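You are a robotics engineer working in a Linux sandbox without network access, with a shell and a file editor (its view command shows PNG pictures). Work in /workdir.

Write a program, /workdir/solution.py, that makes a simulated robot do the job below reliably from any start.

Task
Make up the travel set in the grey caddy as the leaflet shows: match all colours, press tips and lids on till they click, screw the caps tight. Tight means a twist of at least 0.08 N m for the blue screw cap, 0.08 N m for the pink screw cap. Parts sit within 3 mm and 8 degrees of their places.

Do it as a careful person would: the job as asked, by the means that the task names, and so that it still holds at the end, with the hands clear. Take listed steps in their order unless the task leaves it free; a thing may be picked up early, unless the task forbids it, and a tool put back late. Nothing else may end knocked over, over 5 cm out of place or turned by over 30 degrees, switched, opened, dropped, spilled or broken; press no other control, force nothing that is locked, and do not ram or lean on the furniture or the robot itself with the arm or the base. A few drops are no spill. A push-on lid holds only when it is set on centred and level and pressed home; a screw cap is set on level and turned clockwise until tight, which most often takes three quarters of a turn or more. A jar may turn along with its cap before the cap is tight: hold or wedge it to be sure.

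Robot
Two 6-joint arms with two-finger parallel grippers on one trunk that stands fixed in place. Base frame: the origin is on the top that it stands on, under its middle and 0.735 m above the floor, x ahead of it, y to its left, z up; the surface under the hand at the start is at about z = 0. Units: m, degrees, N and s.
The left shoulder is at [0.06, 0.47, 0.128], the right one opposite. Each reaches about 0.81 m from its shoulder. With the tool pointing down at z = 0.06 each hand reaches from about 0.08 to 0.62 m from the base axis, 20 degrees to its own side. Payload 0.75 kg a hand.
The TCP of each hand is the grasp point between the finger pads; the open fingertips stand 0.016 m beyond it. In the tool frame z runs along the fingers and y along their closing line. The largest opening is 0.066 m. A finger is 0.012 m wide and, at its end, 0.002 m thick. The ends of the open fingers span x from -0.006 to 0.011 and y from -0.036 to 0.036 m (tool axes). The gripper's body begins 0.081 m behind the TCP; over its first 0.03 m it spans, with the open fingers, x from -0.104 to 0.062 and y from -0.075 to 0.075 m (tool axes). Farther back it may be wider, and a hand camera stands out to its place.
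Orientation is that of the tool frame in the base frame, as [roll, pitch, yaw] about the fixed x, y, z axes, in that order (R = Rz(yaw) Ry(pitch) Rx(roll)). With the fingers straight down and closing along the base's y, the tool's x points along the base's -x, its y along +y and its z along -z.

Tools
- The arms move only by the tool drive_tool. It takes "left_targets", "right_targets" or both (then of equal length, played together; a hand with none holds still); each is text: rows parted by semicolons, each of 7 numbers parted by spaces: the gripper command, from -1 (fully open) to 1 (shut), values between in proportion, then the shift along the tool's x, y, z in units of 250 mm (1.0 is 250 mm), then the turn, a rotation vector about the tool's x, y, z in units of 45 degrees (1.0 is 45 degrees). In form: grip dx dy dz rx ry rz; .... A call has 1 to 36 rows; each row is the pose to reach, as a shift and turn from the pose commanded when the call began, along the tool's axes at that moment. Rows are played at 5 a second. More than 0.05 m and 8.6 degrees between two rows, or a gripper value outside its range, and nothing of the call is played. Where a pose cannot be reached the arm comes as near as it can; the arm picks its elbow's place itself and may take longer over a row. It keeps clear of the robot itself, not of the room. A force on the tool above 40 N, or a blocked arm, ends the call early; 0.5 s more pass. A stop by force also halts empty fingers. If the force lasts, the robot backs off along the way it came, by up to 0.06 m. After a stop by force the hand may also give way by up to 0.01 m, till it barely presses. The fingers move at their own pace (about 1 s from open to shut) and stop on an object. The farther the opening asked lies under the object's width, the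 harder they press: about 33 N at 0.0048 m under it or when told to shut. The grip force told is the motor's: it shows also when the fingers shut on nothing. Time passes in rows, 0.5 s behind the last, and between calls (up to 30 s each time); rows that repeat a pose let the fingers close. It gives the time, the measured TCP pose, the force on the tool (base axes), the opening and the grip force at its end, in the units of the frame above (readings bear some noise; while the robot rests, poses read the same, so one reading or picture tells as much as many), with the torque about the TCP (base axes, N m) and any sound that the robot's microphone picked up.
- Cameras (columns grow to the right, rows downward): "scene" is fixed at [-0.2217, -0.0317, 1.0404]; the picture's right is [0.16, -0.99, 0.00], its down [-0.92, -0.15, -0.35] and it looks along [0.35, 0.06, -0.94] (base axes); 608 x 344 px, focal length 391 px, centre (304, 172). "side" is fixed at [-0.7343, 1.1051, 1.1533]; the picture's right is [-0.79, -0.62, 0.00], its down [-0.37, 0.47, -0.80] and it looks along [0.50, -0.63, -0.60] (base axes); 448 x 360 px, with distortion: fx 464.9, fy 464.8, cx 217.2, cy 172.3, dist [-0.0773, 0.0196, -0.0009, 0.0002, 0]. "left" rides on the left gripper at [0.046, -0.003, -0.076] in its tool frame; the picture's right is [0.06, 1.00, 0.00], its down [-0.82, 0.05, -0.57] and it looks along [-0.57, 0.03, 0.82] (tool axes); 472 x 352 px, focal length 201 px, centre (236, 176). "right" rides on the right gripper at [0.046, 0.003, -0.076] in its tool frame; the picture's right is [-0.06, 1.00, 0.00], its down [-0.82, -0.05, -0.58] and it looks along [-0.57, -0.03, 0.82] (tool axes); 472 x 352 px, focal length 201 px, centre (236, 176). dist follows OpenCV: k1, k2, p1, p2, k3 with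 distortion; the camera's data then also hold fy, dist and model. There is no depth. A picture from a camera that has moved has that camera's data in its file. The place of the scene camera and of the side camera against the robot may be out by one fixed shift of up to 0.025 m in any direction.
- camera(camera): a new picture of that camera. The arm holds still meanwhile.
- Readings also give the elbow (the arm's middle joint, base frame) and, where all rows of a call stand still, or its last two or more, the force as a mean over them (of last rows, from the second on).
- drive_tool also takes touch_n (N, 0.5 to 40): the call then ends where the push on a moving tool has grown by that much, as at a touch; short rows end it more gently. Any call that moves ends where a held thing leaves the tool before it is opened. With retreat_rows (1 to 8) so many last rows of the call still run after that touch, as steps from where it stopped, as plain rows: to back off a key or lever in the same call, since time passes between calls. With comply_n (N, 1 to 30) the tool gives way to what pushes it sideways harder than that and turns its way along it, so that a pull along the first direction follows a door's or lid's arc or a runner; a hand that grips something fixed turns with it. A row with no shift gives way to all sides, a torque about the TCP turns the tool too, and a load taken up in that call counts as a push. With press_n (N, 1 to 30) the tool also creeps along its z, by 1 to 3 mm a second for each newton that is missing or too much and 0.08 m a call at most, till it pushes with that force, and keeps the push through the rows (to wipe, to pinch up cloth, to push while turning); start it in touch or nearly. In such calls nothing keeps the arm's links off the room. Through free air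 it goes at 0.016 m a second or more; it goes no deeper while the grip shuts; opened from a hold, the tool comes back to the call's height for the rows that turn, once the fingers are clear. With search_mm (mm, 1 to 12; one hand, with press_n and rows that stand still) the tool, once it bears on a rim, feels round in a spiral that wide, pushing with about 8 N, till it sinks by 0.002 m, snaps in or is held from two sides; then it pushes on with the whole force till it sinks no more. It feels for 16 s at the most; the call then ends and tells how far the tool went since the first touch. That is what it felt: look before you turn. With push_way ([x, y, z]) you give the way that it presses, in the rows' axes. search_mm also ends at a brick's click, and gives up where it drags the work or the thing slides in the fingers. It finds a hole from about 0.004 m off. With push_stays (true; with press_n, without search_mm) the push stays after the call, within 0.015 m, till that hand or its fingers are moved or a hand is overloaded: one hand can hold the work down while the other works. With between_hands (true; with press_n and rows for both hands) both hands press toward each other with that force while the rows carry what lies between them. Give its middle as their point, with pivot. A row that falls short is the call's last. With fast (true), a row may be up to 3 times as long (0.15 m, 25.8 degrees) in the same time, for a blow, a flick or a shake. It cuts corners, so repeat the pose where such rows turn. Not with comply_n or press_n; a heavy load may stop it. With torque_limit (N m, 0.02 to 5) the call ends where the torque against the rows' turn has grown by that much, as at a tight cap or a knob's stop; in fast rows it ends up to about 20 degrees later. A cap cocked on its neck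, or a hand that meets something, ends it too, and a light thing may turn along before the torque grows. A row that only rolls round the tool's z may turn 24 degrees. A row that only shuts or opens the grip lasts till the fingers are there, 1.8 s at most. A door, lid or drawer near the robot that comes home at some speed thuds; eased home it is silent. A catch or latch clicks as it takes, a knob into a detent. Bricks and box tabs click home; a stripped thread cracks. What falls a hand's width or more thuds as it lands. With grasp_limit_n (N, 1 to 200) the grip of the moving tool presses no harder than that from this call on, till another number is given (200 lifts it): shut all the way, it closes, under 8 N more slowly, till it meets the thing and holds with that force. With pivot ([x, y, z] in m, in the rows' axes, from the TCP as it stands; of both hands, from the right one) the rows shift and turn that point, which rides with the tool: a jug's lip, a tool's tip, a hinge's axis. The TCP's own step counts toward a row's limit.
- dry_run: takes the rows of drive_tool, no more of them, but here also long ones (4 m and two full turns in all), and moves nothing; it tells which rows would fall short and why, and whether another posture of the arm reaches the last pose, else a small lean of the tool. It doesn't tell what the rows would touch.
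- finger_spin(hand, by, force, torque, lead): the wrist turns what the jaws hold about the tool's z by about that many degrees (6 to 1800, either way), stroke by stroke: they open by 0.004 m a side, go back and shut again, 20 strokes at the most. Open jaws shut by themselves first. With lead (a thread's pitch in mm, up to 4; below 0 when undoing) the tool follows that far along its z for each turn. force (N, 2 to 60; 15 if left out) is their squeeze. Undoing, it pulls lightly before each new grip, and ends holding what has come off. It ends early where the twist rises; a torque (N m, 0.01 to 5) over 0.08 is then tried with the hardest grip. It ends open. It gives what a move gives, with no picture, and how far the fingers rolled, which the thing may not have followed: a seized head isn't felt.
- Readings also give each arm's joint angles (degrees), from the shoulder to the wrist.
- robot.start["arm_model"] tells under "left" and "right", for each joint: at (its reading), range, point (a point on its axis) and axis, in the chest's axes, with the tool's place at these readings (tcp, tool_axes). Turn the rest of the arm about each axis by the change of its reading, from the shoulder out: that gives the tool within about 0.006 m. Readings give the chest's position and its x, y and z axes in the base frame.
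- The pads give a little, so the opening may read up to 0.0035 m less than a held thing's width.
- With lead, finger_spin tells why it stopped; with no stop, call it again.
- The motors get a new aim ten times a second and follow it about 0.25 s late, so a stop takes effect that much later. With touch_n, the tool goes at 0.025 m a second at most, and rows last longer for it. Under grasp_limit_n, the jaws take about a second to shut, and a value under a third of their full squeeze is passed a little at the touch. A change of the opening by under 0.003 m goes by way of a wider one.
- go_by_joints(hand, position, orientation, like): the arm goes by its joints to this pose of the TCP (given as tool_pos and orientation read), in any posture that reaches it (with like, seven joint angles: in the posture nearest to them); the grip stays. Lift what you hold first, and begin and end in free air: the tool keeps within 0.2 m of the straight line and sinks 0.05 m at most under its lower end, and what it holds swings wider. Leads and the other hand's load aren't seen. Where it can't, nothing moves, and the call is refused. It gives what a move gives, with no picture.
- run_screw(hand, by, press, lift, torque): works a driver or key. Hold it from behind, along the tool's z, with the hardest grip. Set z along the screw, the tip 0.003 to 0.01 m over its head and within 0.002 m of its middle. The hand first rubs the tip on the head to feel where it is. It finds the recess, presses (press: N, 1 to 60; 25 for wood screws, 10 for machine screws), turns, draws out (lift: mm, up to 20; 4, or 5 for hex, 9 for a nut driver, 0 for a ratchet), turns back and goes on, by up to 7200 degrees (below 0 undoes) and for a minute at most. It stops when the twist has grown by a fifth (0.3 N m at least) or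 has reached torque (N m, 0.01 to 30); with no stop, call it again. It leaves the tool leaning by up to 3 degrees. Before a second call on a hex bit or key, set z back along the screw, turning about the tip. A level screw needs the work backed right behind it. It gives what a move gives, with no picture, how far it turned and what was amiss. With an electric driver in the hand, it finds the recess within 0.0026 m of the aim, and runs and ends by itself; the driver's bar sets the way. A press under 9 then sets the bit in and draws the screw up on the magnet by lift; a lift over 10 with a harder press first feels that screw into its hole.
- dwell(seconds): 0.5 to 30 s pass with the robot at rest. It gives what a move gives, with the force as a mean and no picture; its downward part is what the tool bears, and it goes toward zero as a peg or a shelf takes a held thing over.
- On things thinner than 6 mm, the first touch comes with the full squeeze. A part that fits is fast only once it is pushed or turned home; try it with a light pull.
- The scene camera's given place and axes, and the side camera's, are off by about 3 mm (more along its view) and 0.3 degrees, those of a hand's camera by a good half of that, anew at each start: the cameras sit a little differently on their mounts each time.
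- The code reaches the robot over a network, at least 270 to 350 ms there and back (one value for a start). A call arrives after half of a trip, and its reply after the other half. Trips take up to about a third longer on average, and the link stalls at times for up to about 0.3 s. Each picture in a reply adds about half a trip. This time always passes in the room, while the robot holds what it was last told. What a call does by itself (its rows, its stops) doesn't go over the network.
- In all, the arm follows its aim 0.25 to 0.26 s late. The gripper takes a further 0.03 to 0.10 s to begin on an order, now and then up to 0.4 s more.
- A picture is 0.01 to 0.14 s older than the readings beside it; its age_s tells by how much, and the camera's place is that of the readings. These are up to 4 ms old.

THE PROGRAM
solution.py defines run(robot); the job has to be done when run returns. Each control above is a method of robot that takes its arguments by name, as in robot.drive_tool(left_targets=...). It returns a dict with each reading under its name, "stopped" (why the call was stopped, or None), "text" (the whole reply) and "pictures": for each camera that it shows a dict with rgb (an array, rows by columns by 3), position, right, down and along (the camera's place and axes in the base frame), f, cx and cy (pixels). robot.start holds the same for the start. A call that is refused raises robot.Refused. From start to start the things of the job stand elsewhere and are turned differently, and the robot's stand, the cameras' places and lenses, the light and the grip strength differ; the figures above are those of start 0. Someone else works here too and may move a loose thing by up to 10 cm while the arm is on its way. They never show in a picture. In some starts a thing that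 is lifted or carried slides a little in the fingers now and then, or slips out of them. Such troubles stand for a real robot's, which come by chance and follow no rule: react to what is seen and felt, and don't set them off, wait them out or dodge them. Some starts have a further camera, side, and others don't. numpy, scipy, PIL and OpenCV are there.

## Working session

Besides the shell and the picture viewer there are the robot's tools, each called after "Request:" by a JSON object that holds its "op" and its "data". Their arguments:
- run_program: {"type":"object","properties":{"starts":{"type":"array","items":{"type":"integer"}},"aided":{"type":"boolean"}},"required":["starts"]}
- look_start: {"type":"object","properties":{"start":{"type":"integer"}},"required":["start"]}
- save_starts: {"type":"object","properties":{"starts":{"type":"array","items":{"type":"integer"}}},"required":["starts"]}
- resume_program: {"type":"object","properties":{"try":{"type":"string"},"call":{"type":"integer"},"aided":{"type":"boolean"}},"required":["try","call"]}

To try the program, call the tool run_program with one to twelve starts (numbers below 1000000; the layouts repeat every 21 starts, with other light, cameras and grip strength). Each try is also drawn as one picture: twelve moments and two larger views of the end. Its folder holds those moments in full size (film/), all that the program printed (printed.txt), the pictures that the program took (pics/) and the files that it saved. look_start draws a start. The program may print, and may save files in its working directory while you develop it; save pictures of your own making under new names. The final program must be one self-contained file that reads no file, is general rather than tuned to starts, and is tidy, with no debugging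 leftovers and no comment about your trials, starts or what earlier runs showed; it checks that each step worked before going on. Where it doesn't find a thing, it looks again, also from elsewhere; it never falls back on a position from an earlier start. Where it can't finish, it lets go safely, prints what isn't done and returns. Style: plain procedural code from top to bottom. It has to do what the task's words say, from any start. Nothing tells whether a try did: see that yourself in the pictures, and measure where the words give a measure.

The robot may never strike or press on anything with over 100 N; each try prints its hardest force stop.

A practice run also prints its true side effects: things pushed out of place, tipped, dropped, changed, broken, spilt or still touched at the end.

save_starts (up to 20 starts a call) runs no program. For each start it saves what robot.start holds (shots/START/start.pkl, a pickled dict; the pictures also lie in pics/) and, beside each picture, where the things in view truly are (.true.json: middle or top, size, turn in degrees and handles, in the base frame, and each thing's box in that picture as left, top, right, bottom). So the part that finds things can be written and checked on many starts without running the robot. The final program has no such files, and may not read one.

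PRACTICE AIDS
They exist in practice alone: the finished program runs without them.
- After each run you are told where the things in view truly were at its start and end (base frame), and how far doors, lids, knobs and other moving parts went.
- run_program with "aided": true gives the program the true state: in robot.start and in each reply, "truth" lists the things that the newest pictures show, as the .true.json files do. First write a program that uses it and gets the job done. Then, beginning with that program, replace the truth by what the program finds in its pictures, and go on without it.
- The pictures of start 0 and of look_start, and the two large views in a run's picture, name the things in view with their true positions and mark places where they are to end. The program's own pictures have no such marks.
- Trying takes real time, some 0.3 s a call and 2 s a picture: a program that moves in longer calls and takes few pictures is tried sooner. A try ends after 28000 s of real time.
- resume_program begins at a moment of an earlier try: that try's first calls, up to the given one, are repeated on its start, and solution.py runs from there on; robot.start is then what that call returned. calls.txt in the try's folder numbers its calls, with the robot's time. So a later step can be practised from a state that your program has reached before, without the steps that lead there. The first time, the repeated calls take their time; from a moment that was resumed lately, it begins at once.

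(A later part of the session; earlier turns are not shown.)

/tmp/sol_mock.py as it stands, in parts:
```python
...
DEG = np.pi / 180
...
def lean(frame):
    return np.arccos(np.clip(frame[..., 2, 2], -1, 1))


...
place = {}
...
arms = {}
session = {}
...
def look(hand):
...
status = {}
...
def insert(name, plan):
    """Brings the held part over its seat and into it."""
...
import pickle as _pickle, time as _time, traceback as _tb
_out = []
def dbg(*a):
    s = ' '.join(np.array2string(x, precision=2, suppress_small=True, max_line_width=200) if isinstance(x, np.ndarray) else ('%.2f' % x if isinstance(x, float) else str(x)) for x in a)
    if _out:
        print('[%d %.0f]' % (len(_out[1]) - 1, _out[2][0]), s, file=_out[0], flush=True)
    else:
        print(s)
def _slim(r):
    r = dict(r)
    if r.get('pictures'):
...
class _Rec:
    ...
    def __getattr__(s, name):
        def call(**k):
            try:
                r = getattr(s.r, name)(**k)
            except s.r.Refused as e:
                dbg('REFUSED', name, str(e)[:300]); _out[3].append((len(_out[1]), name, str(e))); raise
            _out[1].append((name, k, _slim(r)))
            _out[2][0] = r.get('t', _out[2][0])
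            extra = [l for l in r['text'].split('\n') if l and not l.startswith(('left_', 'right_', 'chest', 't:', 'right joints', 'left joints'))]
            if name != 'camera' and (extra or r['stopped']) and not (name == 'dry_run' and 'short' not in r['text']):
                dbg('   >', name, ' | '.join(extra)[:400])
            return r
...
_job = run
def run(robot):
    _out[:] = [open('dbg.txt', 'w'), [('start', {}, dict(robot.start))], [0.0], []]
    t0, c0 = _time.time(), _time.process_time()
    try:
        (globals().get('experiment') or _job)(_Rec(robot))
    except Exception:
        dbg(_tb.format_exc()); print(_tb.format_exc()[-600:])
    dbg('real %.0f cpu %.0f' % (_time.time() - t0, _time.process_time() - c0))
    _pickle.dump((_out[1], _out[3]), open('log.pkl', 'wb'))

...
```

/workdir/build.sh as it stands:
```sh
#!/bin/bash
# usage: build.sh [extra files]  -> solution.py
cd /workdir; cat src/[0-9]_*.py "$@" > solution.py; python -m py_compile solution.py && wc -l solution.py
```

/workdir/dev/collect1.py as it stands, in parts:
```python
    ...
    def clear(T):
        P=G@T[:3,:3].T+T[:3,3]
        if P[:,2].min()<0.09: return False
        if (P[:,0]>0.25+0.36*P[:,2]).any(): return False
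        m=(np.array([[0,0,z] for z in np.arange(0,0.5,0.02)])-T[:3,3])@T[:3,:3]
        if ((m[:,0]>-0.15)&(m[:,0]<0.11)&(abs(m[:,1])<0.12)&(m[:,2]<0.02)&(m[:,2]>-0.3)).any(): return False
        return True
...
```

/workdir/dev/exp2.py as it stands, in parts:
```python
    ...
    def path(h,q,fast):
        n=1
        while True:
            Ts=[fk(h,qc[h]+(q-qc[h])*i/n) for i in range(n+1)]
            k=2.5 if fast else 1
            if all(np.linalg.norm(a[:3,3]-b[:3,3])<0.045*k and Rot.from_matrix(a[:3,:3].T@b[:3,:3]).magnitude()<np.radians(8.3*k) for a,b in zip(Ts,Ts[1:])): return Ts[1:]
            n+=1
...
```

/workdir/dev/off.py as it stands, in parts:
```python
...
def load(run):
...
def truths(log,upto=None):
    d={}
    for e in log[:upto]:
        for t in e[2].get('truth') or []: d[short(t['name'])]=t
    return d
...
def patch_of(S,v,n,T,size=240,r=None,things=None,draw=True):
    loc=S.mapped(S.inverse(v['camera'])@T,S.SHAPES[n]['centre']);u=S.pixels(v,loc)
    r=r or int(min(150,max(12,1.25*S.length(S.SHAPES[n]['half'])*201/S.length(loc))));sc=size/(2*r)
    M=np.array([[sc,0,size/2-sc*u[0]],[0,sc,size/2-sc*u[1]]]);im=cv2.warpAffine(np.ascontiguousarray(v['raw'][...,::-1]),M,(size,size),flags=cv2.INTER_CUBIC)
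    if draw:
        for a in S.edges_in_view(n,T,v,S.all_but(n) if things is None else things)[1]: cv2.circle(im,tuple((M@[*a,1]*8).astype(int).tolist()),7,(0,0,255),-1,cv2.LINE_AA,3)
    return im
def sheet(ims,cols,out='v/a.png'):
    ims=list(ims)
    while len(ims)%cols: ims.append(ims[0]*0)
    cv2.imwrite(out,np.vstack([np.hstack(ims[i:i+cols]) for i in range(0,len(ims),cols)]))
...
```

```bash
cd /workdir; cat v/mock.txt | cut -c1-400; grep -v "trim\|  review\|  caddy\|  held\|  loose\|  host\|  twist" runs/019_start0/dbg.txt | cut -c1-190 | sed -n 12,400p | grep -v "dip\|slide\|straight\|hover\|way \|lower"
```

```text
3 sim 613 s, 330 calls, 99 looks, cpu 16 [] [] [('right', np.int64(13)), ('left', np.int64(13))]
4 sim 601 s, 329 calls, 99 looks, cpu 19 [] [] [('left', np.int64(13)), ('left', np.int64(13))]
blue tip: there is no free way for the left arm
5 sim 643 s, 348 calls, 104 looks, cpu 47 [] [('blue tip', Trouble('there is no free way for the left arm'))] [('left', np.int64(13)), ('left', np.int64(13))]
pink bottle: there is no free way for the left arm
6 sim 665 s, 361 calls, 113 looks, cpu 25 [] [('pink bottle', Trouble('there is no free way for the left arm'))] [('left', np.int64(13)), ('left', np.int64(13))]
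blue tip: there is no free way for the left arm
7 sim 672 s, 361 calls, 111 looks, cpu 35 [] [('blue tip', Trouble('there is no free way for the left arm'))] [('left', np.int64(13)), ('left', np.int64(13))]
8 sim 608 s, 329 calls, 99 looks, cpu 43 [] [] [('left', np.int64(13)), ('left', np.int64(13))]
blue tip: there is no free way for the left arm
9 sim 636 s, 345 calls, 104 looks, cpu 27 [] [('blue tip', Trouble('there is no free way for the left arm'))] [('left', np.int64(13)), ('left', np.int64(13))]
10 sim 665 s, 359 calls, 113 looks, cpu 37 [] [] [('left', np.int64(13)), ('left', np.int64(13))]
11 sim 609 s, 329 calls, 99 looks, cpu 19 [] [] [('left', np.int64(13)), ('left', np.int64(13))]
blue tip: there is no free way for the left arm
12 sim 672 s, 361 calls, 111 looks, cpu 35 [] [('blue tip', Trouble('there is no free way for the left arm'))] [('left', np.int64(13)), ('left', np.int64(13))]
13 sim 663 s, 359 calls, 111 looks, cpu 32 [] [] [('left', np.int64(13)), ('left', np.int64(13))]
blue tip: there is no free way for the left arm
14 sim 679 s, 363 calls, 113 looks, cpu 27 [] [('blue tip', Trouble('there is no free way for the left arm'))] [('left', np.int64(13)), ('right', np.int64(13))]
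pink tip: there is no free way for the left arm
pink tip: there is no free way for the left arm
15 sim 633 s, 342 calls, 104 looks, cpu 42 [] [('pink tip', Trouble('there is no free way for the left arm')), ('pink tip', Trouble('there is no free way for the left arm'))] [('left', np.int64(13)), ('left', np.int64(13))]
16 sim 603 s, 329 calls, 99 looks, cpu 17 [] [] [('left', np.int64(13)), ('left', np.int64(13))]
blue tip: there is no free way for the left arm
17 sim 667 s, 361 calls, 111 looks, cpu 37 [] [('blue tip', Trouble('there is no free way for the left arm'))] [('left', np.int64(13)), ('left', np.int64(13))]
pink tip: there is no free way for the left arm
pink tip: there is no free way for the left arm
pink tip: there is no free way for the left arm
pink tip: there is no free way for the left arm
18 sim 698 s, 376 calls, 118 looks, cpu 50 [] [('pink tip', Trouble('there is no free way for the left arm')), ('pink tip', Trouble('there is no free way for the left arm')), ('pink tip', Trouble('there is no free way for the left arm')), ('pink tip', Trouble('there is no free way for the left arm'))] [('left', np.int64(13)), ('left', np.int64(13))]
19 sim 602 s, 331 calls, 99 looks, cpu 27 [] [] [('left', np.int64(13)), ('right', np.int64(13))]
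[48 68]      cand pink bottle [229.26 376.09  19.87] 99.81 5 gain 429.19 0.16 edges 46.99 0.30
[48 68] found pink bottle loose (array([219.4239582 , 137.34203164,  41.02088918]), np.float64(0.18739189773423892), np.float64(0.8521105439017355), np.float64(0.9018169353857663))
[48 68]      cand blue cap [242.78 -17.28  15.49] 0.09 9 gain 3511.05 0.87 edges 243.96 0.94
[48 68]      cand blue cap [242.63 -17.29  15.59] 179.79 9 gain 2810.38 0.85 edges 282.12 0.75
[48 68]      cand blue cap [242.66 -17.18  15.63] 179.79 9 gain 2765.54 0.84 edges 277.64 0.74
[48 68]      cand blue cap [242.76 -17.22  15.52] 0.06 9 gain 3501.67 0.87 edges 248.30 0.96
[48 68]      cand blue cap [241.81 -17.78  16.73] 115.47 9 gain 2250.25 0.55 edges 72.62 0.24
[48 68]      cand blue cap [241.63 -18.04  16.56] 64.34 9 gain 2031.79 0.49 edges 80.56 0.25
[48 68]      cand blue cap [242.6  -16.65  15.83] 56.34 9 gain 2248.08 0.58 edges 78.43 0.28
[48 68]      cand blue cap [243.06 -17.15  15.74] 123.53 9 gain 2312.84 0.61 edges 70.99 0.24
[48 68] found blue cap loose (array([242.76321322, -17.21791376,  15.52016925]), np.float64(0.056490489048862655), np.float64(0.9584736759621382), np.float64(0.8712438028845267))
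[48 68]      cand pink cap [229.22 383.03  15.9 ] 0.07 5 gain 1446.78 0.89 edges 100.01 0.90
[48 68]      cand pink cap [229.16 383.08  16.02] 179.96 5 gain 1203.02 0.87 edges 111.83 0.71
[48 68]      cand pink cap [229.28 382.97  16.13] 179.98 5 gain 1205.59 0.87 edges 112.29 0.71
[48 68]      cand pink cap [229.22 383.05  15.91] 0.06 5 gain 1456.6 0.89 edges 100.01 0.90
[48 68]      cand pink cap [228.68 384.13  15.5 ] 119.57 5 gain 1330.22 0.81 edges 68.23 0.59
[48 68]      cand pink cap [228.48 384.2   14.86] 61.31 5 gain 1164.78 0.78 edges 78.03 0.57
[48 68]      cand pink cap [228.98 383.97  15.7 ] 118.38 5 gain 1322.98 0.80 edges 59.93 0.50
[48 68]      cand pink cap [229.12 384.38  14.85] 63.08 5 gain 1139.69 0.77 edges 71.34 0.52
[48 68] found pink cap loose (array([229.21578249, 383.05267305,  15.91445509]), np.float64(0.06001582259603315), np.float64(0.9030617613124161), np.float64(0.8914978606386047))
[48 68]      cand blue tip [ 10.26 262.3   12.53] 0.04 9 gain 516.21 0.59 edges 118.68 0.90
[48 68]      cand blue tip [  8.36 264.14   7.3 ] 126.60 9 gain 492.8 0.61 edges 93.43 0.67
[48 68]      cand blue tip [ 12.35 260.78  12.26] 42.23 9 gain 433.46 0.56 edges 78.90 0.67
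[48 68]      cand blue tip [  8.56 263.99   7.41] 130.61 9 gain 490.19 0.62 edges 92.85 0.69
[48 68]      cand blue tip [ 12.92 261.08  10.28] 64.95 9 gain 380.56 0.43 edges 66.61 0.51
[48 68] found blue tip loose (array([ 10.25992197, 262.30379294,  12.53172519]), np.float64(0.041959437326502695), np.float64(0.8991035950120504), np.float64(0.5867022604679561))
[48 68]      cand pink tip [235.37 182.9   12.7 ] 0.04 6 gain 266.73 0.92 edges 39.68 0.65
[48 68]      cand pink tip [235.45 182.92  12.64] 0.54 6 gain 270.01 0.92 edges 41.48 0.69
[48 68]      cand pink tip [237.71 183.75  10.37] 119.44 6 gain 198.77 0.71 edges 36.85 0.55
[48 68]      cand pink tip [233.3  180.88  13.7 ] 59.87 6 gain 210.82 0.77 edges 34.23 0.60
[48 68]      cand pink tip [235.28 184.82   9.06] 137.66 6 gain 228.91 0.84 edges 34.82 0.54
[48 68] found pink tip loose (array([235.44747811, 182.92138421,  12.64311158]), np.float64(0.5387522853987547), np.float64(0.6860900256695605), np.float64(0.917250398123509))
[48 68]      cand green lid [  -4.15 -104.22    7.12] 2.47 6 gain 1049.73 0.84 edges 83.39 0.94
[48 68]      cand green lid [  -4.9  -104.08    6.52] 0.08 7 gain 996.94 0.64 edges 83.97 0.84
[48 68]      cand green lid [ 104.66 -333.51   24.94] 109.29 7 gain 121.65 0.06 edges 43.05 0.32
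[48 68]      cand green lid [ 104.44 -333.31   22.76] 69.80 7 gain 75.51 0.04 edges 42.44 0.31
[48 68] found green lid loose (array([  -4.15339861, -104.22292016,    7.11648939]), np.float64(2.4710163098001607), np.float64(0.9411673132148674), np.float64(0.8448399984437254))
[48 68]      cand case [  87.08 -327.36   17.4 ] 0.83 7 gain 1417.37 0.99 edges 550.42 0.82
[48 68]      cand case [  87.08 -327.36   17.4 ] 0.83 7 gain 1417.35 0.99 edges 550.42 0.82
[48 68]      cand case [  87.08 -327.36   17.4 ] 0.84 7 gain 1417.36 0.99 edges 550.42 0.82
[48 68]      cand case [  87.08 -327.36   17.4 ] 0.84 7 gain 1417.32 0.99 edges 549.88 0.82
[48 68] found case loose (array([  87.08083726, -327.36405755,   17.39782639]), np.float64(0.833359056032905), np.float64(0.8186200799265785), np.float64(0.9891214221795273))
[48 68]      cand white lid [ 153.32 -168.21   13.69] 0.39 10 gain 3331.59 0.99 edges 366.17 0.92
[48 68]      cand white lid [ 153.33 -168.2    13.71] 0.35 10 gain 3315.36 0.99 edges 364.69 0.92
[48 68]      cand white lid [ 153.58 -168.56   22.01] 38.96 10 gain 2173.02 0.56 edges 159.79 0.39
[48 68]      cand white lid [  28.76 -112.11   12.7 ] 75.16 10 gain 510.05 0.33 edges 34.93 0.15
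[48 68]      cand white lid [  29.   -111.77   12.67] 74.58 10 gain 502.25 0.33 edges 38.76 0.17
[48 68]      cand white lid [  33.33 -135.33   11.28] 26.82 9 gain 555.61 0.30 edges 28.80 0.12
[48 68]      cand white lid [  28.63 -103.65   10.21] 42.02 10 gain 488.4 0.30 edges 31.41 0.15
[48 68]      cand white lid [-37.01 -99.77  13.21] 52.61 5 gain 348.66 0.64 edges 11.93 0.16
[48 68]      cand white lid [ -34.22 -124.63   15.08] 53.94 6 gain 323.85 0.57 edges 4.67 0.06
[48 68]      cand white lid [-57.17 -75.68  11.41] 25.84 4 gain 307.75 0.66 edges 8.77 0.19
[48 68] found white lid loose (array([ 153.3240713 , -168.21100949,   13.6925521 ]), np.float64(0.3919886737455978), np.float64(0.916384936013748), np.float64(0.991985901857154))
[48 68] CHECKPOINT survey call 48
[48 68] ==  blue bottle loose
[48 68] PLAN blue bottle {'cost': np.float64(0.008647972375047816), 'hand': 'left', 'slant': np.float64(0.0), 'spin': np.float64(4.71238898038469), 'opening': np.float64(0.044), 'release': n
[58 95]   gripped 24.80
[58 95]   hold [ 0.3   0.    1.27 -0.   -0.07 -0.  ]
[72 114]   sink [ 0.24 -0.1  -9.1   0.23  0.11 -0.62] 1.10
[78 122]   in seat blue bottle 0.82 69.97 free 67.46 [-0.1   0.33 -0.03  0.86  0.39 -0.07] filled 0.88 [-0.44  0.4  -0.28 -0.01 -0.08  0.21]
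[78 122]   TRUTH blue bottle done in caddy [-57.  24.] [0.008, 0.074] yaw -89.00 tilt 0
[78 122] ==  pink bottle loose
[78 122] PLAN pink bottle {'cost': np.float64(0.009362309383756828), 'hand': 'left', 'slant': np.float64(0.0), 'spin': np.float64(4.71238898038469), 'opening': np.float64(0.044), 'release': 
[87 133]   gripped 24.80
[87 133]   hold [-0.17  0.   -1.27 -0.   -0.22 -0.  ]
[104 156]   sink [ 0.55 -0.58 -7.13  0.12 -0.12 -0.26] -0.70
[111 165]   in seat pink bottle 0.86 73.76 free 75.07 [-0.02 -0.09  0.1  -0.32  0.11  0.31] filled 0.88 [-0.35 -0.1   0.09 -0.36  0.3   0.31]
[111 165]   TRUTH pink bottle done in caddy [-2. 24.] [0.008, 0.074] yaw 1.00 tilt 0
[111 165] CHECKPOINT blue bottle call 111
[111 165] ==  blue tip loose
[111 165] PLAN blue tip {'cost': np.float64(0.03554113197097904), 'hand': 'left', 'slant': np.float64(0.0), 'spin': np.float64(5.235987755982989), 'opening': np.float64(0.028999999999999998)
[120 178]   gripped 9.10
[120 178]   hold [-1.04  0.   -1.23  0.03 -0.47 -7.15]
[132 196]    > drive_tool heard: snap
[133 198]   sink [-0.26 -0.08 -4.8  -0.13 -0.23 -0.15] 1.60
[137 202]   in seat blue tip 0.56 26.55 free 28.25 [ 0.53  0.   -1.29  0.66 -2.45  0.01] filled -0.80 [-0.17 -0.09  1.01  0.27 -0.44  0.01]
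[137 202]   TRUTH blue tip done in caddy [-56.  23.] [0.067, 0.091] yaw 171.00 tilt 0
[137 202] ==  pink tip loose
[137 202] PLAN pink tip {'cost': np.float64(0.032109963991281285), 'hand': 'left', 'slant': np.float64(0.0), 'spin': np.float64(0.7853981633974483), 'opening': np.float64(0.02899999999999999
[146 216]   gripped 9.10
[146 216]   hold [-0.13  0.   -1.48  0.05  0.16 33.81]
[157 234]    > drive_tool heard: snap
[158 236]   sink [ 0.29  0.73 -5.02 -0.16 -0.09 -0.1 ] 2.80
[162 240]   in seat pink tip 0.49 23.22 free 25.79 [-0.06 -1.18  2.93  2.04 -2.81 -0.02] filled 0.71 [ 0.32 -0.16  2.87  0.27 -0.02  0.  ]
[162 240]   TRUTH pink tip done in caddy [-2. 24.] [0.067, 0.091] yaw 170.00 tilt 0
[162 240] CHECKPOINT blue tip call 162
[162 240] ==  blue cap loose
[162 240] PLAN blue cap {'cost': np.float64(0.007903617208303184), 'hand': 'left', 'slant': np.float64(0.0), 'spin': np.float64(0.0), 'opening': np.float64(0.040999999999999995), 'release': 
[171 255]   gripped 21.20
[171 255]   hold [-0.15 -0.   -1.87  0.    0.02  2.53]
[183 274]   sink [-0.43 -0.03 -7.72 -0.16  0.27 -0.28] 3.80
[187 278]   in seat blue cap 0.62 40.79 free 49.72 [-1.53 -1.6   0.7  -9.    9.37  1.14] filled 1.00 [ 0.41  0.37  4.26 -0.06  0.89  0.01]
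[187 278]   TRUTH blue cap started in caddy [-57.  24.] [0.069, 0.1] yaw 113.00 tilt 0
[187 278] ==  blue cap started
[187 278] SCREW blue cap left 74.31 13
[191 282]   in seat blue cap 0.60 39.77 free 60.09 [ -0.72  -2.56   1.18 -14.76   3.89  -0.98] filled 0.99 [ 0.27  0.39  4.33 -0.7   0.16  0.01]
[193 284]   in seat blue cap 0.63 45.30 free 56.91 [ -0.54  -1.71   0.24 -13.58   3.75   0.75] filled 0.97 [ 0.25  0.42  4.46 -0.89  0.06 -0.01]
[195 286]   in seat blue cap 0.69 53.37 free 56.97 [-0.36 -0.96  0.23 -8.92  2.86 -1.66] filled 0.95 [ 0.09  0.3   4.84 -0.64  0.32 -0.01]
[196 288]   gripped 21.40
[196 288]   hold [ 1.93 -0.02 -3.09 -0.   -0.06  0.37]
[215 321]   gripped 21.50
[215 321]   hold [-0.59 -0.01 -0.5   0.    0.08  0.21]
[233 352]   gripped 21.10
[233 352]   hold [-0.57  0.01 -0.2  -0.    0.07 -0.19]
[242 364]   in seat blue cap 0.63 41.13 free 53.05 [-1.49  1.61  0.39  9.25  9.62  0.96] filled 1.00 [ 0.06 -0.07 -0.56 -0.09 -0.   -0.02]
[242 364]   tight True -0.00
[242 364]   TRUTH blue cap done in caddy [-56.  24.] [0.063, 0.094] yaw 113.00 tilt 0
[242 364] ==  pink cap loose
[242 364] PLAN pink cap {'cost': np.float64(0.11849278012506258), 'hand': 'left', 'slant': np.float64(0.0), 'spin': np.float64(0.7853981633974483), 'opening': np.float64(0.040999999999999995
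[254 380]   gripped 21.10
[254 380]   hold [ 1.51 -0.    2.27  0.02  0.39  4.57]
[267 400]   sink [-2.89  0.11 -0.8   0.09  0.78 -0.15] 8.70
[280 418]   sink [-2.64 -0.4  -0.87 -0.04  0.86 -0.15] 3.20
[288 430]   sink [-1.    0.78 -5.   -0.02  0.35  0.14] 1.50
[292 434]   in seat pink cap 0.59 37.99 free 52.52 [ -1.5   -2.26   0.9  -12.81   9.31   0.42] filled 1.00 [ 0.42  0.32  4.03 -0.64  0.47  0.02]
[292 434]   TRUTH pink cap started in caddy [-2. 24.] [0.069, 0.1] yaw 263.00 tilt 0
[292 434] ==  pink cap started
[292 434] SCREW pink cap left 73.11 13
[296 439]   in seat pink cap 0.61 40.48 free 53.56 [-0.76 -1.84  0.83 -9.86  4.27  3.6 ] filled 0.99 [ 0.24  0.24  5.27 -0.59 -0.04 -0.01]
[298 440]   in seat pink cap 0.58 41.76 free 50.77 [ -0.47  -1.07  -0.28 -11.66   5.22   5.12] filled 0.97 [ 0.22  0.45  5.67 -0.96 -0.27  0.01]
[303 446]   in seat pink cap 0.61 47.64 free 45.00 [ -0.39  -0.64  -0.24 -10.96   4.34   2.74] filled 0.93 [ 0.2   0.48  5.56 -0.96 -0.22  0.01]
[304 448]   gripped 21.20
[304 448]   hold [ 0.53  0.   -0.63 -0.    0.36 -0.  ]
[324 481]   gripped 21.50
[324 481]   hold [-0.22 -0.    0.8  -0.   -0.05  0.02]
[345 516]   gripped 21.20
[345 516]   hold [ 2.52  0.   -1.26 -0.    0.44 -0.07]
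[354 528]   in seat pink cap 0.58 37.81 free 50.59 [-1.66  1.53  0.69  8.62 10.01  2.07] filled 1.00 [ 0.06 -0.04 -0.94  0.01  0.12 -0.01]
[354 528]   tight True -0.00
[354 528]   TRUTH pink cap done in caddy [-2. 24.] [0.063, 0.094] yaw 261.00 tilt 0
[354 528] CHECKPOINT blue cap call 354
[354 528] ==  case loose
[354 528] PLAN case {'cost': np.float64(2.4367872820146115), 'hand': 'right', 'slant': np.float64(-0.4188790204786391), 'spin': np.float64(1.8325957145940461), 'opening': np.float64(0.041999
[365 545]   gripped 22.60
[365 545]   hold [-0.28 -0.02  1.88  0.09  1.14 -0.2 ]
[367 547]   SLID
[378 563]   sink [ 1.41  0.49 -5.81  0.05 -0.31  0.45] 0.50
[383 569]   in seat case 0.92 196.51 free 199.39 [-0.01 -0.06 -0.31 -0.59  0.31 -0.03] filled 0.96 [ 0.4  -0.45 -0.26 -1.2   0.62  0.06]
[383 569]   TRUTH case done in caddy [-29.45 -25.49] [0.022, 0.039] yaw 0.00 tilt 0
[383 569] CHECKPOINT case call 383
[383 569] ==  green lid loose
[383 569] PLAN green lid {'cost': np.float64(1.1587536843496482), 'hand': 'right', 'slant': np.float64(0.0), 'spin': np.float64(0.2617993877991494), 'opening': np.float64(0.047), 'release': 
[392 584]   gripped 28.00
[392 584]   hold [ 0.76 -0.   -1.54  0.    0.19  0.62]
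[404 605]   sink [ 0.39  0.64 -7.5   0.35 -0.07  0.33] 1.40
[405 606]    > drive_tool heard: snap
[405 606]   press 7 [-0.32 -0.42 -9.1   0.03 -0.23  0.42] 10.40
[409 610]   in seat green lid 0.83 44.63 free 44.98 [ 0.02  0.01 -0.07 -1.98 -2.53 -0.5 ] filled 0.00 [ 0.24 -0.37 -1.18 -0.06 -0.17 -0.  ]
[409 610]   TRUTH green lid done in caddy [-11.43 -24.8 ] [0.031, 0.043] yaw -38.00 tilt 0
[409 610] ==  white lid loose
[409 610] PLAN white lid {'cost': np.float64(1.4161901282346034), 'hand': 'right', 'slant': np.float64(0.0), 'spin': np.float64(4.1887902047863905), 'opening': np.float64(0.047), 'release': 
[418 622]   gripped 28.20
[418 622]   hold [ 0.2  -0.   -2.   -0.    0.12 -3.5 ]
[434 645]   sink [ 0.38 -0.36 -5.43 -0.08 -0.15  0.  ] 0.30
[435 647]   press 7 [-0.32 -0.47 -7.12 -0.21  0.17  0.  ] 6.20
[436 648]    > drive_tool heard: snap
[436 648]   press 12 [-0.19 -0.36 -8.23 -0.15  0.1   0.  ] 14.90
[440 653]   in seat white lid 0.84 61.20 free 60.73 [-0.05  0.05  0.17  1.83  0.27  1.46] filled -0.80 [-0.38 -0.19  0.76  0.84 -0.4  -0.03]
[440 653]   TRUTH white lid done in caddy [-47.45 -25.18] [0.031, 0.043] yaw 24.00 tilt 0
[440 653] CHECKPOINT green lid call 440
[440 653] ==  mirror loose
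[440 653] PLAN mirror {'cost': np.float64(0.009669827581374073), 'hand': 'right', 'slant': np.float64(0.0), 'spin': np.float64(3.141592653589793), 'opening': np.float64(0.022), 'release': np
[451 667]   gripped 2.80
[451 667]   hold [-1.12 -0.    2.24  0.   -0.07 -0.  ]
[463 683]   sink [ 0.47 -0.1  -5.56  0.   -0.23 -0.1 ] 2.40
[470 692]   in seat mirror 0.64 34.45 free 48.65 [-0.15 -0.06 -0.66 -1.4   0.37  0.22] filled 1.00 [-0.05 -0.06  5.74  0.16 -0.56  0.09]
[470 692]   TRUTH mirror started in caddy [52.46 26.09] [0.01, 0.068] yaw 0.00 tilt 0
[470 692] ==  mirror started
[474 696]   in seat mirror 0.67 32.23 free 33.80 [ 0.05 -0.96  0.31 -1.65 -0.18  0.  ] filled 1.00 [ 0.06 -0.12  2.68  0.24 -0.52  0.21]
[476 698]   in seat mirror 0.69 38.37 free 40.60 [ 0.14 -0.98 -3.41 -3.56  0.1  -0.07] filled 1.00 [ 0.42 -0.02 -0.59 -0.13 -1.03 -0.13]
[478 700]   in seat mirror 0.82 50.79 free 52.03 [ 0.33  1.55 -6.96 -0.42  0.42  0.26] filled 0.98 [ 0.71 -0.03  0.13 -0.04 -0.92 -0.17]
[479 702]   gripped 2.80
[479 702]   hold [-0.04 -0.   -1.71  0.   -0.16 -0.  ]
[484 708]   in seat mirror 0.62 41.86 free 47.33 [-0.09 -2.51  3.51 -1.87 -0.07  0.03] filled 1.00 [ 0.11 -0.46 10.53  0.84  0.23 -0.63]
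[484 708]   TRUTH mirror loose in caddy [52.48 27.09] [0.01, 0.068] yaw 0.00 tilt 0
[484 708] ==  mirror loose
[484 708] PLAN mirror {'cost': np.float64(0.008601640820312268), 'hand': 'right', 'slant': np.float64(0.0), 'spin': np.float64(3.141592653589793), 'opening': np.float64(0.022), 'release': np
[494 719]   gripped 2.80
[494 719]   hold [ 0.46 -0.    1.    0.   -0.06  0.  ]
[496 721]   SLID
[501 727]   SLID
[506 736]   sink [ 1.47 -0.39 -3.1  -0.1  -0.33  0.35] 11.00
[515 749]   sink [ 0.77 -0.78 -3.54 -0.35 -0.2   0.31] 10.70
[523 761]   sink [ 2.86  3.96 -9.2   0.41 -0.79  0.44] 3.20
[528 766]   in seat mirror 0.62 52.92 free 25.17 [ 0.84  0.77 -0.77 -2.01  0.01 -2.53] filled 0.80 [-0.03  0.08 13.65 -0.2   0.53 -0.24]
[528 766]   TRUTH mirror started in caddy [52.46 26.09] [0.01, 0.068] yaw 0.00 tilt 0
[528 766] ==  mirror started
[533 775]   in seat mirror 0.73 56.85 free 71.72 [ 0.56 -4.34 -5.06  2.72 -0.6  -0.25] filled 0.95 [ 0.11  0.05 -0.4   0.07  0.56  0.3 ]
[535 777]   in seat mirror 0.79 58.75 free 51.82 [ 0.95 -0.86 -2.83  2.58 -1.65  0.24] filled 0.77 [ 0.15 -0.27  2.18  0.48  0.62 -0.26]
[537 779]   in seat mirror 0.78 52.31 free 58.26 [ 0.71 -3.84 -2.28  0.07 -1.06 -0.2 ] filled 0.09 [ 0.15 -0.25  0.02  0.56  0.59 -0.24]
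[538 782]   gripped 2.80
[538 782]   hold [ 3.58 -0.    2.72  0.    0.53 -0.  ]
[543 787]   in seat mirror 0.89 55.37 free 56.71 [ 0.6  -3.09 -3.12 -0.16 -0.83 -0.31] filled 0.86 [ 0.59 -0.11 -0.27  0.32  0.25  0.6 ]
[543 787]   TRUTH mirror done in caddy [52.46 26.09] [0.01, 0.068] yaw 0.00 tilt 0
[543 787] CHECKPOINT mirror call 543
[543 787] ==  applicator loose
[543 787] PLAN applicator {'cost': np.float64(0.10971605706894416), 'hand': 'left', 'slant': np.float64(0.20943951023931956), 'spin': np.float64(0.0), 'opening': np.float64(0.03), 'release':
[553 802]   gripped 10.70
[553 802]   hold [-0.09 -0.    0.19  0.26 -0.17  1.23]
[567 823]   sink [ 2.63  0.57 -6.47 -0.23 -0.39 -0.36] -1.50
[574 831]   in seat applicator 0.88 61.59 free 61.03 [-0.12 -0.16 -0.34 -0.14  0.17  1.32] filled 0.63 [ 0.41  0.04  3.19 -0.59  0.92 -0.01]
[574 831]   TRUTH applicator started in caddy [ 52. -24.] [0.008, 0.068] yaw 30.00 tilt 0
[574 831] ==  applicator started
[579 844]   in seat applicator 0.96 51.40 free 50.86 [ 0.47  0.4  -0.47  1.05 -1.23  0.7 ] filled 0.65 [0.33 0.03 2.85 0.12 0.6  0.02]
[581 846]   in seat applicator 0.92 62.82 free 62.83 [ 0.26  0.22 -0.16  0.5  -0.63  0.81] filled 0.49 [ 0.42 -0.1   2.01  0.1   0.45  0.02]
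[583 848]   in seat applicator 0.90 73.89 free 72.33 [ 0.16  0.09  0.06  0.13 -0.23 -2.28] filled 0.55 [ 0.47 -0.29  1.63 -0.04  0.4   0.03]
[584 850]   gripped 10.80
[584 850]   hold [ 0.07  0.   -1.27  0.   -0.   -0.18]
[589 856]   in seat applicator 0.91 49.23 free 50.66 [ 0.52  0.45 -0.72  1.3  -1.5   0.21] filled 0.62 [0.26 0.07 2.95 0.26 0.28 0.  ]
[589 856]   TRUTH applicator loose in caddy [ 52. -24.] [0.008, 0.068] yaw 30.00 tilt 0
[589 856] ==  applicator loose
[589 856] PLAN applicator {'cost': np.float64(0.007915868293649679), 'hand': 'right', 'slant': np.float64(0.0), 'spin': np.float64(0.0), 'opening': np.float64(0.03), 'release': np.float64(0.
[600 872]   gripped 10.80
[600 872]   hold [-0.52 -0.    2.29 -0.   -0.19  0.81]
[607 881]   SLID
[611 889]   sink [-0.37 -0.96 -7.3  -0.3  -0.08 -0.15] 2.10
[617 896]   in seat applicator 0.96 48.36 free 48.47 [-0.01 -0.09 -1.1  -0.87 -0.47  0.1 ] filled 0.64 [-0.32 -0.57  1.8   0.54  0.04  0.01]
[617 896]   TRUTH applicator done in caddy [ 52. -25.] [0.008, 0.068] yaw 191.00 tilt 0
[617 896] CHECKPOINT applicator call 617
[620 899]   in seat blue bottle 0.65 16.26 free 20.59 [-0.64  1.61 -1.31 -0.31  4.35 -1.43] filled 0.49 [-0.13  0.05  2.93 -0.09 -0.01 -0.16]
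[620 899]   in seat pink bottle 0.94 30.85 free 32.54 [ 0.26  0.08 -1.44 -1.57 -0.15 -3.18] filled 0.75 [-0.22 -0.01  5.38  0.01  0.06 -0.46]
[620 899]   in seat blue cap 0.73 28.44 free 28.72 [ 0.01 -0.38 -0.06 -5.27  0.07  1.71] filled 0.64 [ 0.08 -0.17 -0.13  0.01 -0.14  0.02]
[620 899]   in seat pink cap 0.64 38.12 free 39.99 [-0.15 -1.77  1.52 -2.17 -0.18 -0.5 ] filled 0.97 [ 0.28 -0.52  2.18  0.45 -0.15 -0.02]
[620 899]   in seat case 0.63 52.49 free 69.52 [ 1.66 -4.16 10.66  0.52 -8.95  0.06] filled 0.00 [ 0.19 -0.23  1.36  0.13  0.25 -0.06]
[620 899]   in seat green lid 0.75 31.49 free 39.84 [ -1.05   3.42  -0.77 -19.05  -8.59   9.74] filled 0.00 [-0.02 -0.15 -0.15 -0.03 -0.15 -0.02]
[620 899]   in seat white lid 0.92 49.81 free 49.15 [ 0.09 -0.33  0.5   2.95  0.33  0.05] filled 0.64 [ 0.1  -0.38  0.53  1.04  0.19  0.  ]
[620 899]   in seat mirror 0.68 30.19 free 31.32 [ 0.65  1.55 -0.77  1.89 -1.12  0.02] filled 0.13 [ 0.27  0.1   1.04 -0.3   0.67  0.16]
[620 899]   in seat applicator 0.97 36.13 free 36.11 [-0.22  0.22  2.41  2.28  1.66 -0.09] filled 0.36 [-0.11 -0.54  4.57  1.41  0.53 -0.  ]
[620 899] doubtful ['blue bottle', 'pink bottle', 'applicator']
[623 904]   in seat blue bottle 1.00 25.96 free 22.44 [-0.64  0.43 -1.12 -0.8  -1.64 -3.36] filled 0.53 [-0.01  0.01 -0.24  0.04  0.02 -0.35]
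[623 904]   in seat pink bottle 0.95 34.99 free 35.31 [-0.12  0.23 -2.71 -0.22  1.48 -2.87] filled 0.69 [-0.08 -0.19  2.41 -0.09 -0.11 -0.35]
[623 904]   in seat applicator 0.98 37.43 free 36.01 [-0.16  0.02 -0.87  1.   -2.43 -0.39] filled 0.30 [-0.09  0.12  0.7   0.28 -0.18  0.01]
[623 904] doubtful []
[623 904] CHECKPOINT blue bottle call 623
[623 904] CHECKPOINT blue tip call 623
[623 904] CHECKPOINT blue cap call 623
[623 904] CHECKPOINT case call 623
[623 904] CHECKPOINT green lid call 623
[623 904] CHECKPOINT mirror call 623
[623 904] CHECKPOINT applicator call 623
[624 908] real 1422 cpu 50
```

```bash
cd /workdir && grep "twist\|SCREW\|tight" runs/019_start0/dbg.txt | cut -c1-120
```

```text
[187 278] SCREW blue cap left 74.31 13
[197 290]   twist 74.16 [-0.33 -0.33 -0.36] 0.03 3.80 21.40
[198 292]   twist 50.36 [-0.49 -0.84 -0.45] 0.07 5.20 21.40
[199 293]   twist 26.76 [-0.53 -0.79 -0.83] 0.06 5.70 21.40
[200 295]   twist 2.96 [-0.54 -0.52 -0.51] 0.03 6.90 21.40
[201 297]   twist -20.75 [-0.51 -0.21 -0.69] 0.07 4.00 21.40
[202 298]   twist -44.65 [-0.33 -0.31 -1.28] 0.06 4.10 21.40
[203 300]   twist -68.65 [-0.26 -0.29 -1.69] 0.09 9.60 21.40
[204 302]   twist -92.45 [-0.48  0.03 -1.59] 0.07 5.10 21.40
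[205 304]   twist -116.04 [-0.12  0.12 -1.91] 0.05 2.30 21.40
[206 305]   twist -139.83 [-0.04  0.35 -2.22] 0.09 4.50 21.40
[207 307]   twist -163.43 [-0.08  0.21 -2.15] 0.05 -0.20 21.40
[208 308]   twist 172.87 [ 0.35 -0.16 -2.66] 0.06 4.50 21.40
[209 310]   twist 149.17 [-0.03 -0.1  -2.78] 0.08 3.70 21.20
[216 322]   twist 74.31 [ 0.62 -0.15 -0.49] 0.06 5.60 21.50
[217 324]   twist 50.22 [ 0.17 -0.04 -0.76] 0.04 4.10 21.50
[218 326]   twist 26.22 [ 0.04 -0.1  -0.83] 0.05 4.00 21.50
[219 327]   twist 2.32 [-0.08 -0.2  -1.01] 0.10 4.20 21.50
[220 329]   twist -21.88 [-0.45 -0.47 -1.29] 0.05 3.30 21.50
[221 331]   twist -46.08 [-0.61 -0.47 -1.47] 0.06 4.60 21.50
[222 332]   twist -70.18 [-0.73 -0.13 -1.58] 0.05 3.10 21.50
[223 334]   twist -94.07 [-0.41 -0.13 -1.69] 0.05 5.10 21.50
[224 336]   twist -118.17 [-0.41  0.01 -1.92] 0.06 4.10 21.50
[225 338]   twist -142.46 [-0.34  0.07 -2.15] 0.05 4.70 21.50
[226 339]   twist -166.46 [-0.34  0.17 -2.37] 0.08 5.50 21.50
[227 341]   twist 169.33 [-0.25  0.24 -2.59] 0.08 4.70 21.50
[228 343]   twist 145.33 [-0.14 -0.1  -2.81] 0.05 4.00 21.50
[234 354]   twist 74.31 [ 0.11 -0.12 -0.49] 0.05 6.10 21.10
[235 356]   twist 50.52 [ 0.14 -0.02 -0.35] 0.06 3.90 21.10
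[236 357]   twist 26.62 [-0.02  0.15 -0.43] 0.05 3.10 21.00
[237 359]   twist 2.42 [-0.03 -0.07 -0.51] 0.17 1.60 21.00
[238 360]   twist -21.38 [ 0.04 -0.17 -0.6 ] 0.18 4.20 21.00
[242 364]   tight True -0.00
[292 434] SCREW pink cap left 73.11 13
[305 450]   twist 73.04 [-0.48 -0.01 -0.31] 0.08 4.20 21.20
[306 451]   twist 48.95 [-0.63  0.34 -0.6 ] 0.05 4.80 21.20
[307 453]   twist 24.75 [-0.56  0.34 -0.76] 0.08 4.90 21.20
[308 455]   twist 0.85 [-0.39  0.76 -0.74] 0.07 0.90 21.20
[309 456]   twist -23.05 [-0.2   0.63 -1.01] 0.08 3.50 21.20
[310 458]   twist -46.85 [-0.03  0.76 -1.1 ] 0.02 0.40 21.20
[311 460]   twist -70.75 [ 0.04  0.44 -1.39] 0.07 3.70 21.20
[312 461]   twist -94.65 [ 0.13  0.55 -1.6 ] 0.05 3.40 21.20
[313 463]   twist -118.45 [ 0.22 -0.26 -1.82] 0.10 5.40 21.20
[314 464]   twist -142.45 [ 0.07 -0.26 -2.06] 0.06 4.10 21.20
[315 466]   twist -166.65 [-0.07 -0.3  -2.19] 0.05 4.30 21.20
[316 468]   twist 169.64 [-0.19 -0.17 -2.42] 0.09 3.40 21.20
[317 469]   twist 145.54 [ 0.27 -0.85 -2.64] 0.08 6.40 21.10
[325 483]   twist 73.11 [-0.    0.53 -0.59] 0.07 7.20 21.50
[326 485]   twist 49.12 [-0.04  0.4  -0.77] 0.10 6.40 21.50
[327 486]   twist 25.32 [ 0.04  0.13 -0.85] 0.05 3.90 21.50
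[328 488]   twist 1.52 [-0.09  0.14 -0.93] 0.06 0.30 21.50
[329 490]   twist -22.68 [-0.16  0.42 -0.91] 0.06 0.00 21.50
[330 491]   twist -46.49 [-0.29  0.59 -1.31] 0.04 1.10 21.50
[331 493]   twist -70.69 [-0.38  0.3  -1.72] 0.11 4.00 21.50
[332 495]   twist -94.79 [-0.29  0.4  -1.72] 0.06 1.60 21.50
[333 496]   twist -118.88 [-0.16  0.31 -1.94] 0.11 1.30 21.50
[334 498]   twist -142.77 [-0.08  0.28 -2.46] 0.04 5.70 21.50
[335 500]   twist -166.77 [-0.22  0.38 -2.58] 0.07 2.60 21.50
[336 501]   twist 169.13 [-0.37  0.64 -2.7 ] 0.05 2.20 21.50
[337 503]   twist 145.02 [-0.4   0.83 -2.91] 0.09 1.70 21.50
[346 518]   twist 73.11 [-0.74  0.14 -0.49] 0.07 10.00 21.20
[347 519]   twist 49.22 [-0.69  0.23 -0.56] 0.10 6.30 21.20
[348 521]   twist 25.22 [-0.49  0.47 -0.83] 0.11 5.00 21.20
[349 522]   twist 1.12 [-0.63  0.52 -0.99] 0.18 4.50 21.20
[350 524]   twist -22.68 [-0.59  0.49 -1.08] 0.24 4.90 21.20
[354 528]   tight True -0.00
```

```bash
cd /workdir && ls runs/019_start0 | head -30; cat > dev/snap.py <<'EOF'
"State before each look of a run: from snap.pkl, or by replaying the log through the run's own program."
import copy,importlib.util,os,pickle,sys
sys.path.insert(0,'/workdir/dev')
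from off import *
def snaps(run,program='/tmp/sol_mock.py'):
    f='/workdir/runs/%s/snap.pkl'%run
    if not os.path.exists(f):
        log=load(run);refs=pickle.load(open('runs/%s/log.pkl'%run,'rb'))[1]
        spec=importlib.util.spec_from_file_location('old',program);O=importlib.util.module_from_spec(spec);spec.loader.exec_module(O)
        O.dbg=lambda *a:0;out={}
        class R:
            class Refused(Exception): pass
            start=log[0][2];k=0
            def __getattr__(s,name):
                def call(**kw):
                    if refs and refs[0][0]==s.k+1 and refs[0][1]==name: raise s.Refused(refs.pop(0)[2])
                    s.k+=1;assert log[s.k][0]==name,(s.k,name,log[s.k][0])
                    if name=='camera': out[s.k]=copy.deepcopy((O.place,O.status,O.arms))
                    return log[s.k][2]
                return call
        try: O._job(R())
        except AssertionError as e: print('diverged',e)
        pickle.dump(out,open(f,'wb'))
    return pickle.load(open(f,'rb'))
_cache={}
def at(S,run,call):
    "puts the state before that look into S and gives the view"
    if run not in _cache: _cache[run]=(load(run),snaps(run))
    log,sn=_cache[run];p,st,a=copy.deepcopy(sn[call])
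    S.place.clear();S.place.update(p);S.status.update(st);S.arms.update(a);r=log[call][2]
    class R: camera=staticmethod(lambda camera:r)
    S.session.update(robot=R,heard='',fast=set(),failed=[],moved=[]);v=S.look(log[call][1]['camera']);v['call']=call;v['truth']=truths(log,call+1);return v
def looks(run):
    if run not in _cache: _cache[run]=(load(run),snaps(run))
    return sorted(_cache[run][1])
if __name__=='__main__':
    for run in sys.argv[1:]: print(run,len(snaps(run)))
EOF
python - <<'EOF'
p='/workdir/dev/rec.py'
s=open(p).read()
s=s.replace("""    s = ' '.join(np.array2string(x, precision=2, suppress_small=True, max_line_width=200) if isinstance(x, np.ndarray) else ('%.2f' % x if isinstance(x, float) else str(x)) for x in a)
""","""    s = ' '.join(map(_fmt, a))
""").replace("_out = []\n","""_out = []
_snap = {}
def _fmt(x):
    if isinstance(x, np.ndarray): return '[' + ' '.join('%.1f' % v for v in (x.ravel() if x.ndim < 2 else np.r_[x[:3, 3] * 1000, lean(x) / DEG])) + ']'
    if isinstance(x, float): return '%.2f' % x
    if isinstance(x, dict): return ' '.join('%s=%s' % (k, _fmt(v)) for k, v in x.items())
    if isinstance(x, (tuple, list)): return '(' + ' '.join(map(_fmt, x)) + ')'
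    return str(x)
""").replace("""            _out[2][0] = r.get""","""            if name == 'camera':
                _snap[len(_out[1]) - 1] = _pickle.loads(_pickle.dumps((place, status, arms)))
            _out[2][0] = r.get""").replace("""    _pickle.dump((_out[1], _out[3])""","""    _pickle.dump(_snap, open('snap.pkl', 'wb'))
    _pickle.dump((_out[1], _out[3])""")
open(p,'w').write(s)
EOF
sed -i "/dbg('     cand'/d; /dbg('     board'/d; /dbg('     held'/d" src/5_find.py
(python dev/snap.py 019_start0 019_start1 > v/s1.txt 2>&1 &); python dev/snap.py 019_start2 019_start3 2>&1 | tail; sleep 5; tail v/s1.txt
```

```text
calls.txt
ck_applicator.pkl
ck_blue_bottle.pkl
ck_blue_cap.pkl
ck_blue_tip.pkl
ck_case.pkl
ck_green_lid.pkl
ck_mirror.pkl
ck_survey.pkl
dbg.txt
film
film.png
log.pkl
pics
printed.txt
solution.py
mirror: the mirror does not go in
mirror: the mirror lies otherwise than it seemed
mirror: the mirror does not go in
applicator: the applicator does not go in
The travel set is made up.
019_start2 214
case: the right arm was stopped: stopped in row 2 (right hand): the force on the tool passed its limit at 44 N (the readings are from after the stop); the commanded pose is now the measured one
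mirror: the mirror does not go in
The travel set is made up.
019_start3 129
```

```bash
cd /workdir && cat > t50.py <<'EOF'
import sys;sys.path.insert(0,'dev')
from snap import *
import solution as S
S.dbg=lambda *a:0
# usage: t50.py run name call... : crops round the part, with the model as it was believed before that look
run,name=sys.argv[1:3];ims=[]
calls=[c for a in sys.argv[3:] for c in ([int(a)] if '-' not in a else [c for c in looks(run) if int(a.split('-')[0])<=c<=int(a.split('-')[1])])]
for c in calls:
    v=at(S,run,c);T=S.place[name]
    im=patch_of(S,v,name,T,330,draw=not os.environ.get('RAW'));cv2.putText(im,str(c),(4,16),0,0.55,(0,255,255),2);ims.append(im)
sheet(ims,4)
EOF
./build.sh dev/rec.py dev/aid.py; sleep 20; python t50.py 019_start0 mirror 441-530
```

```text
2127 solution.py
```

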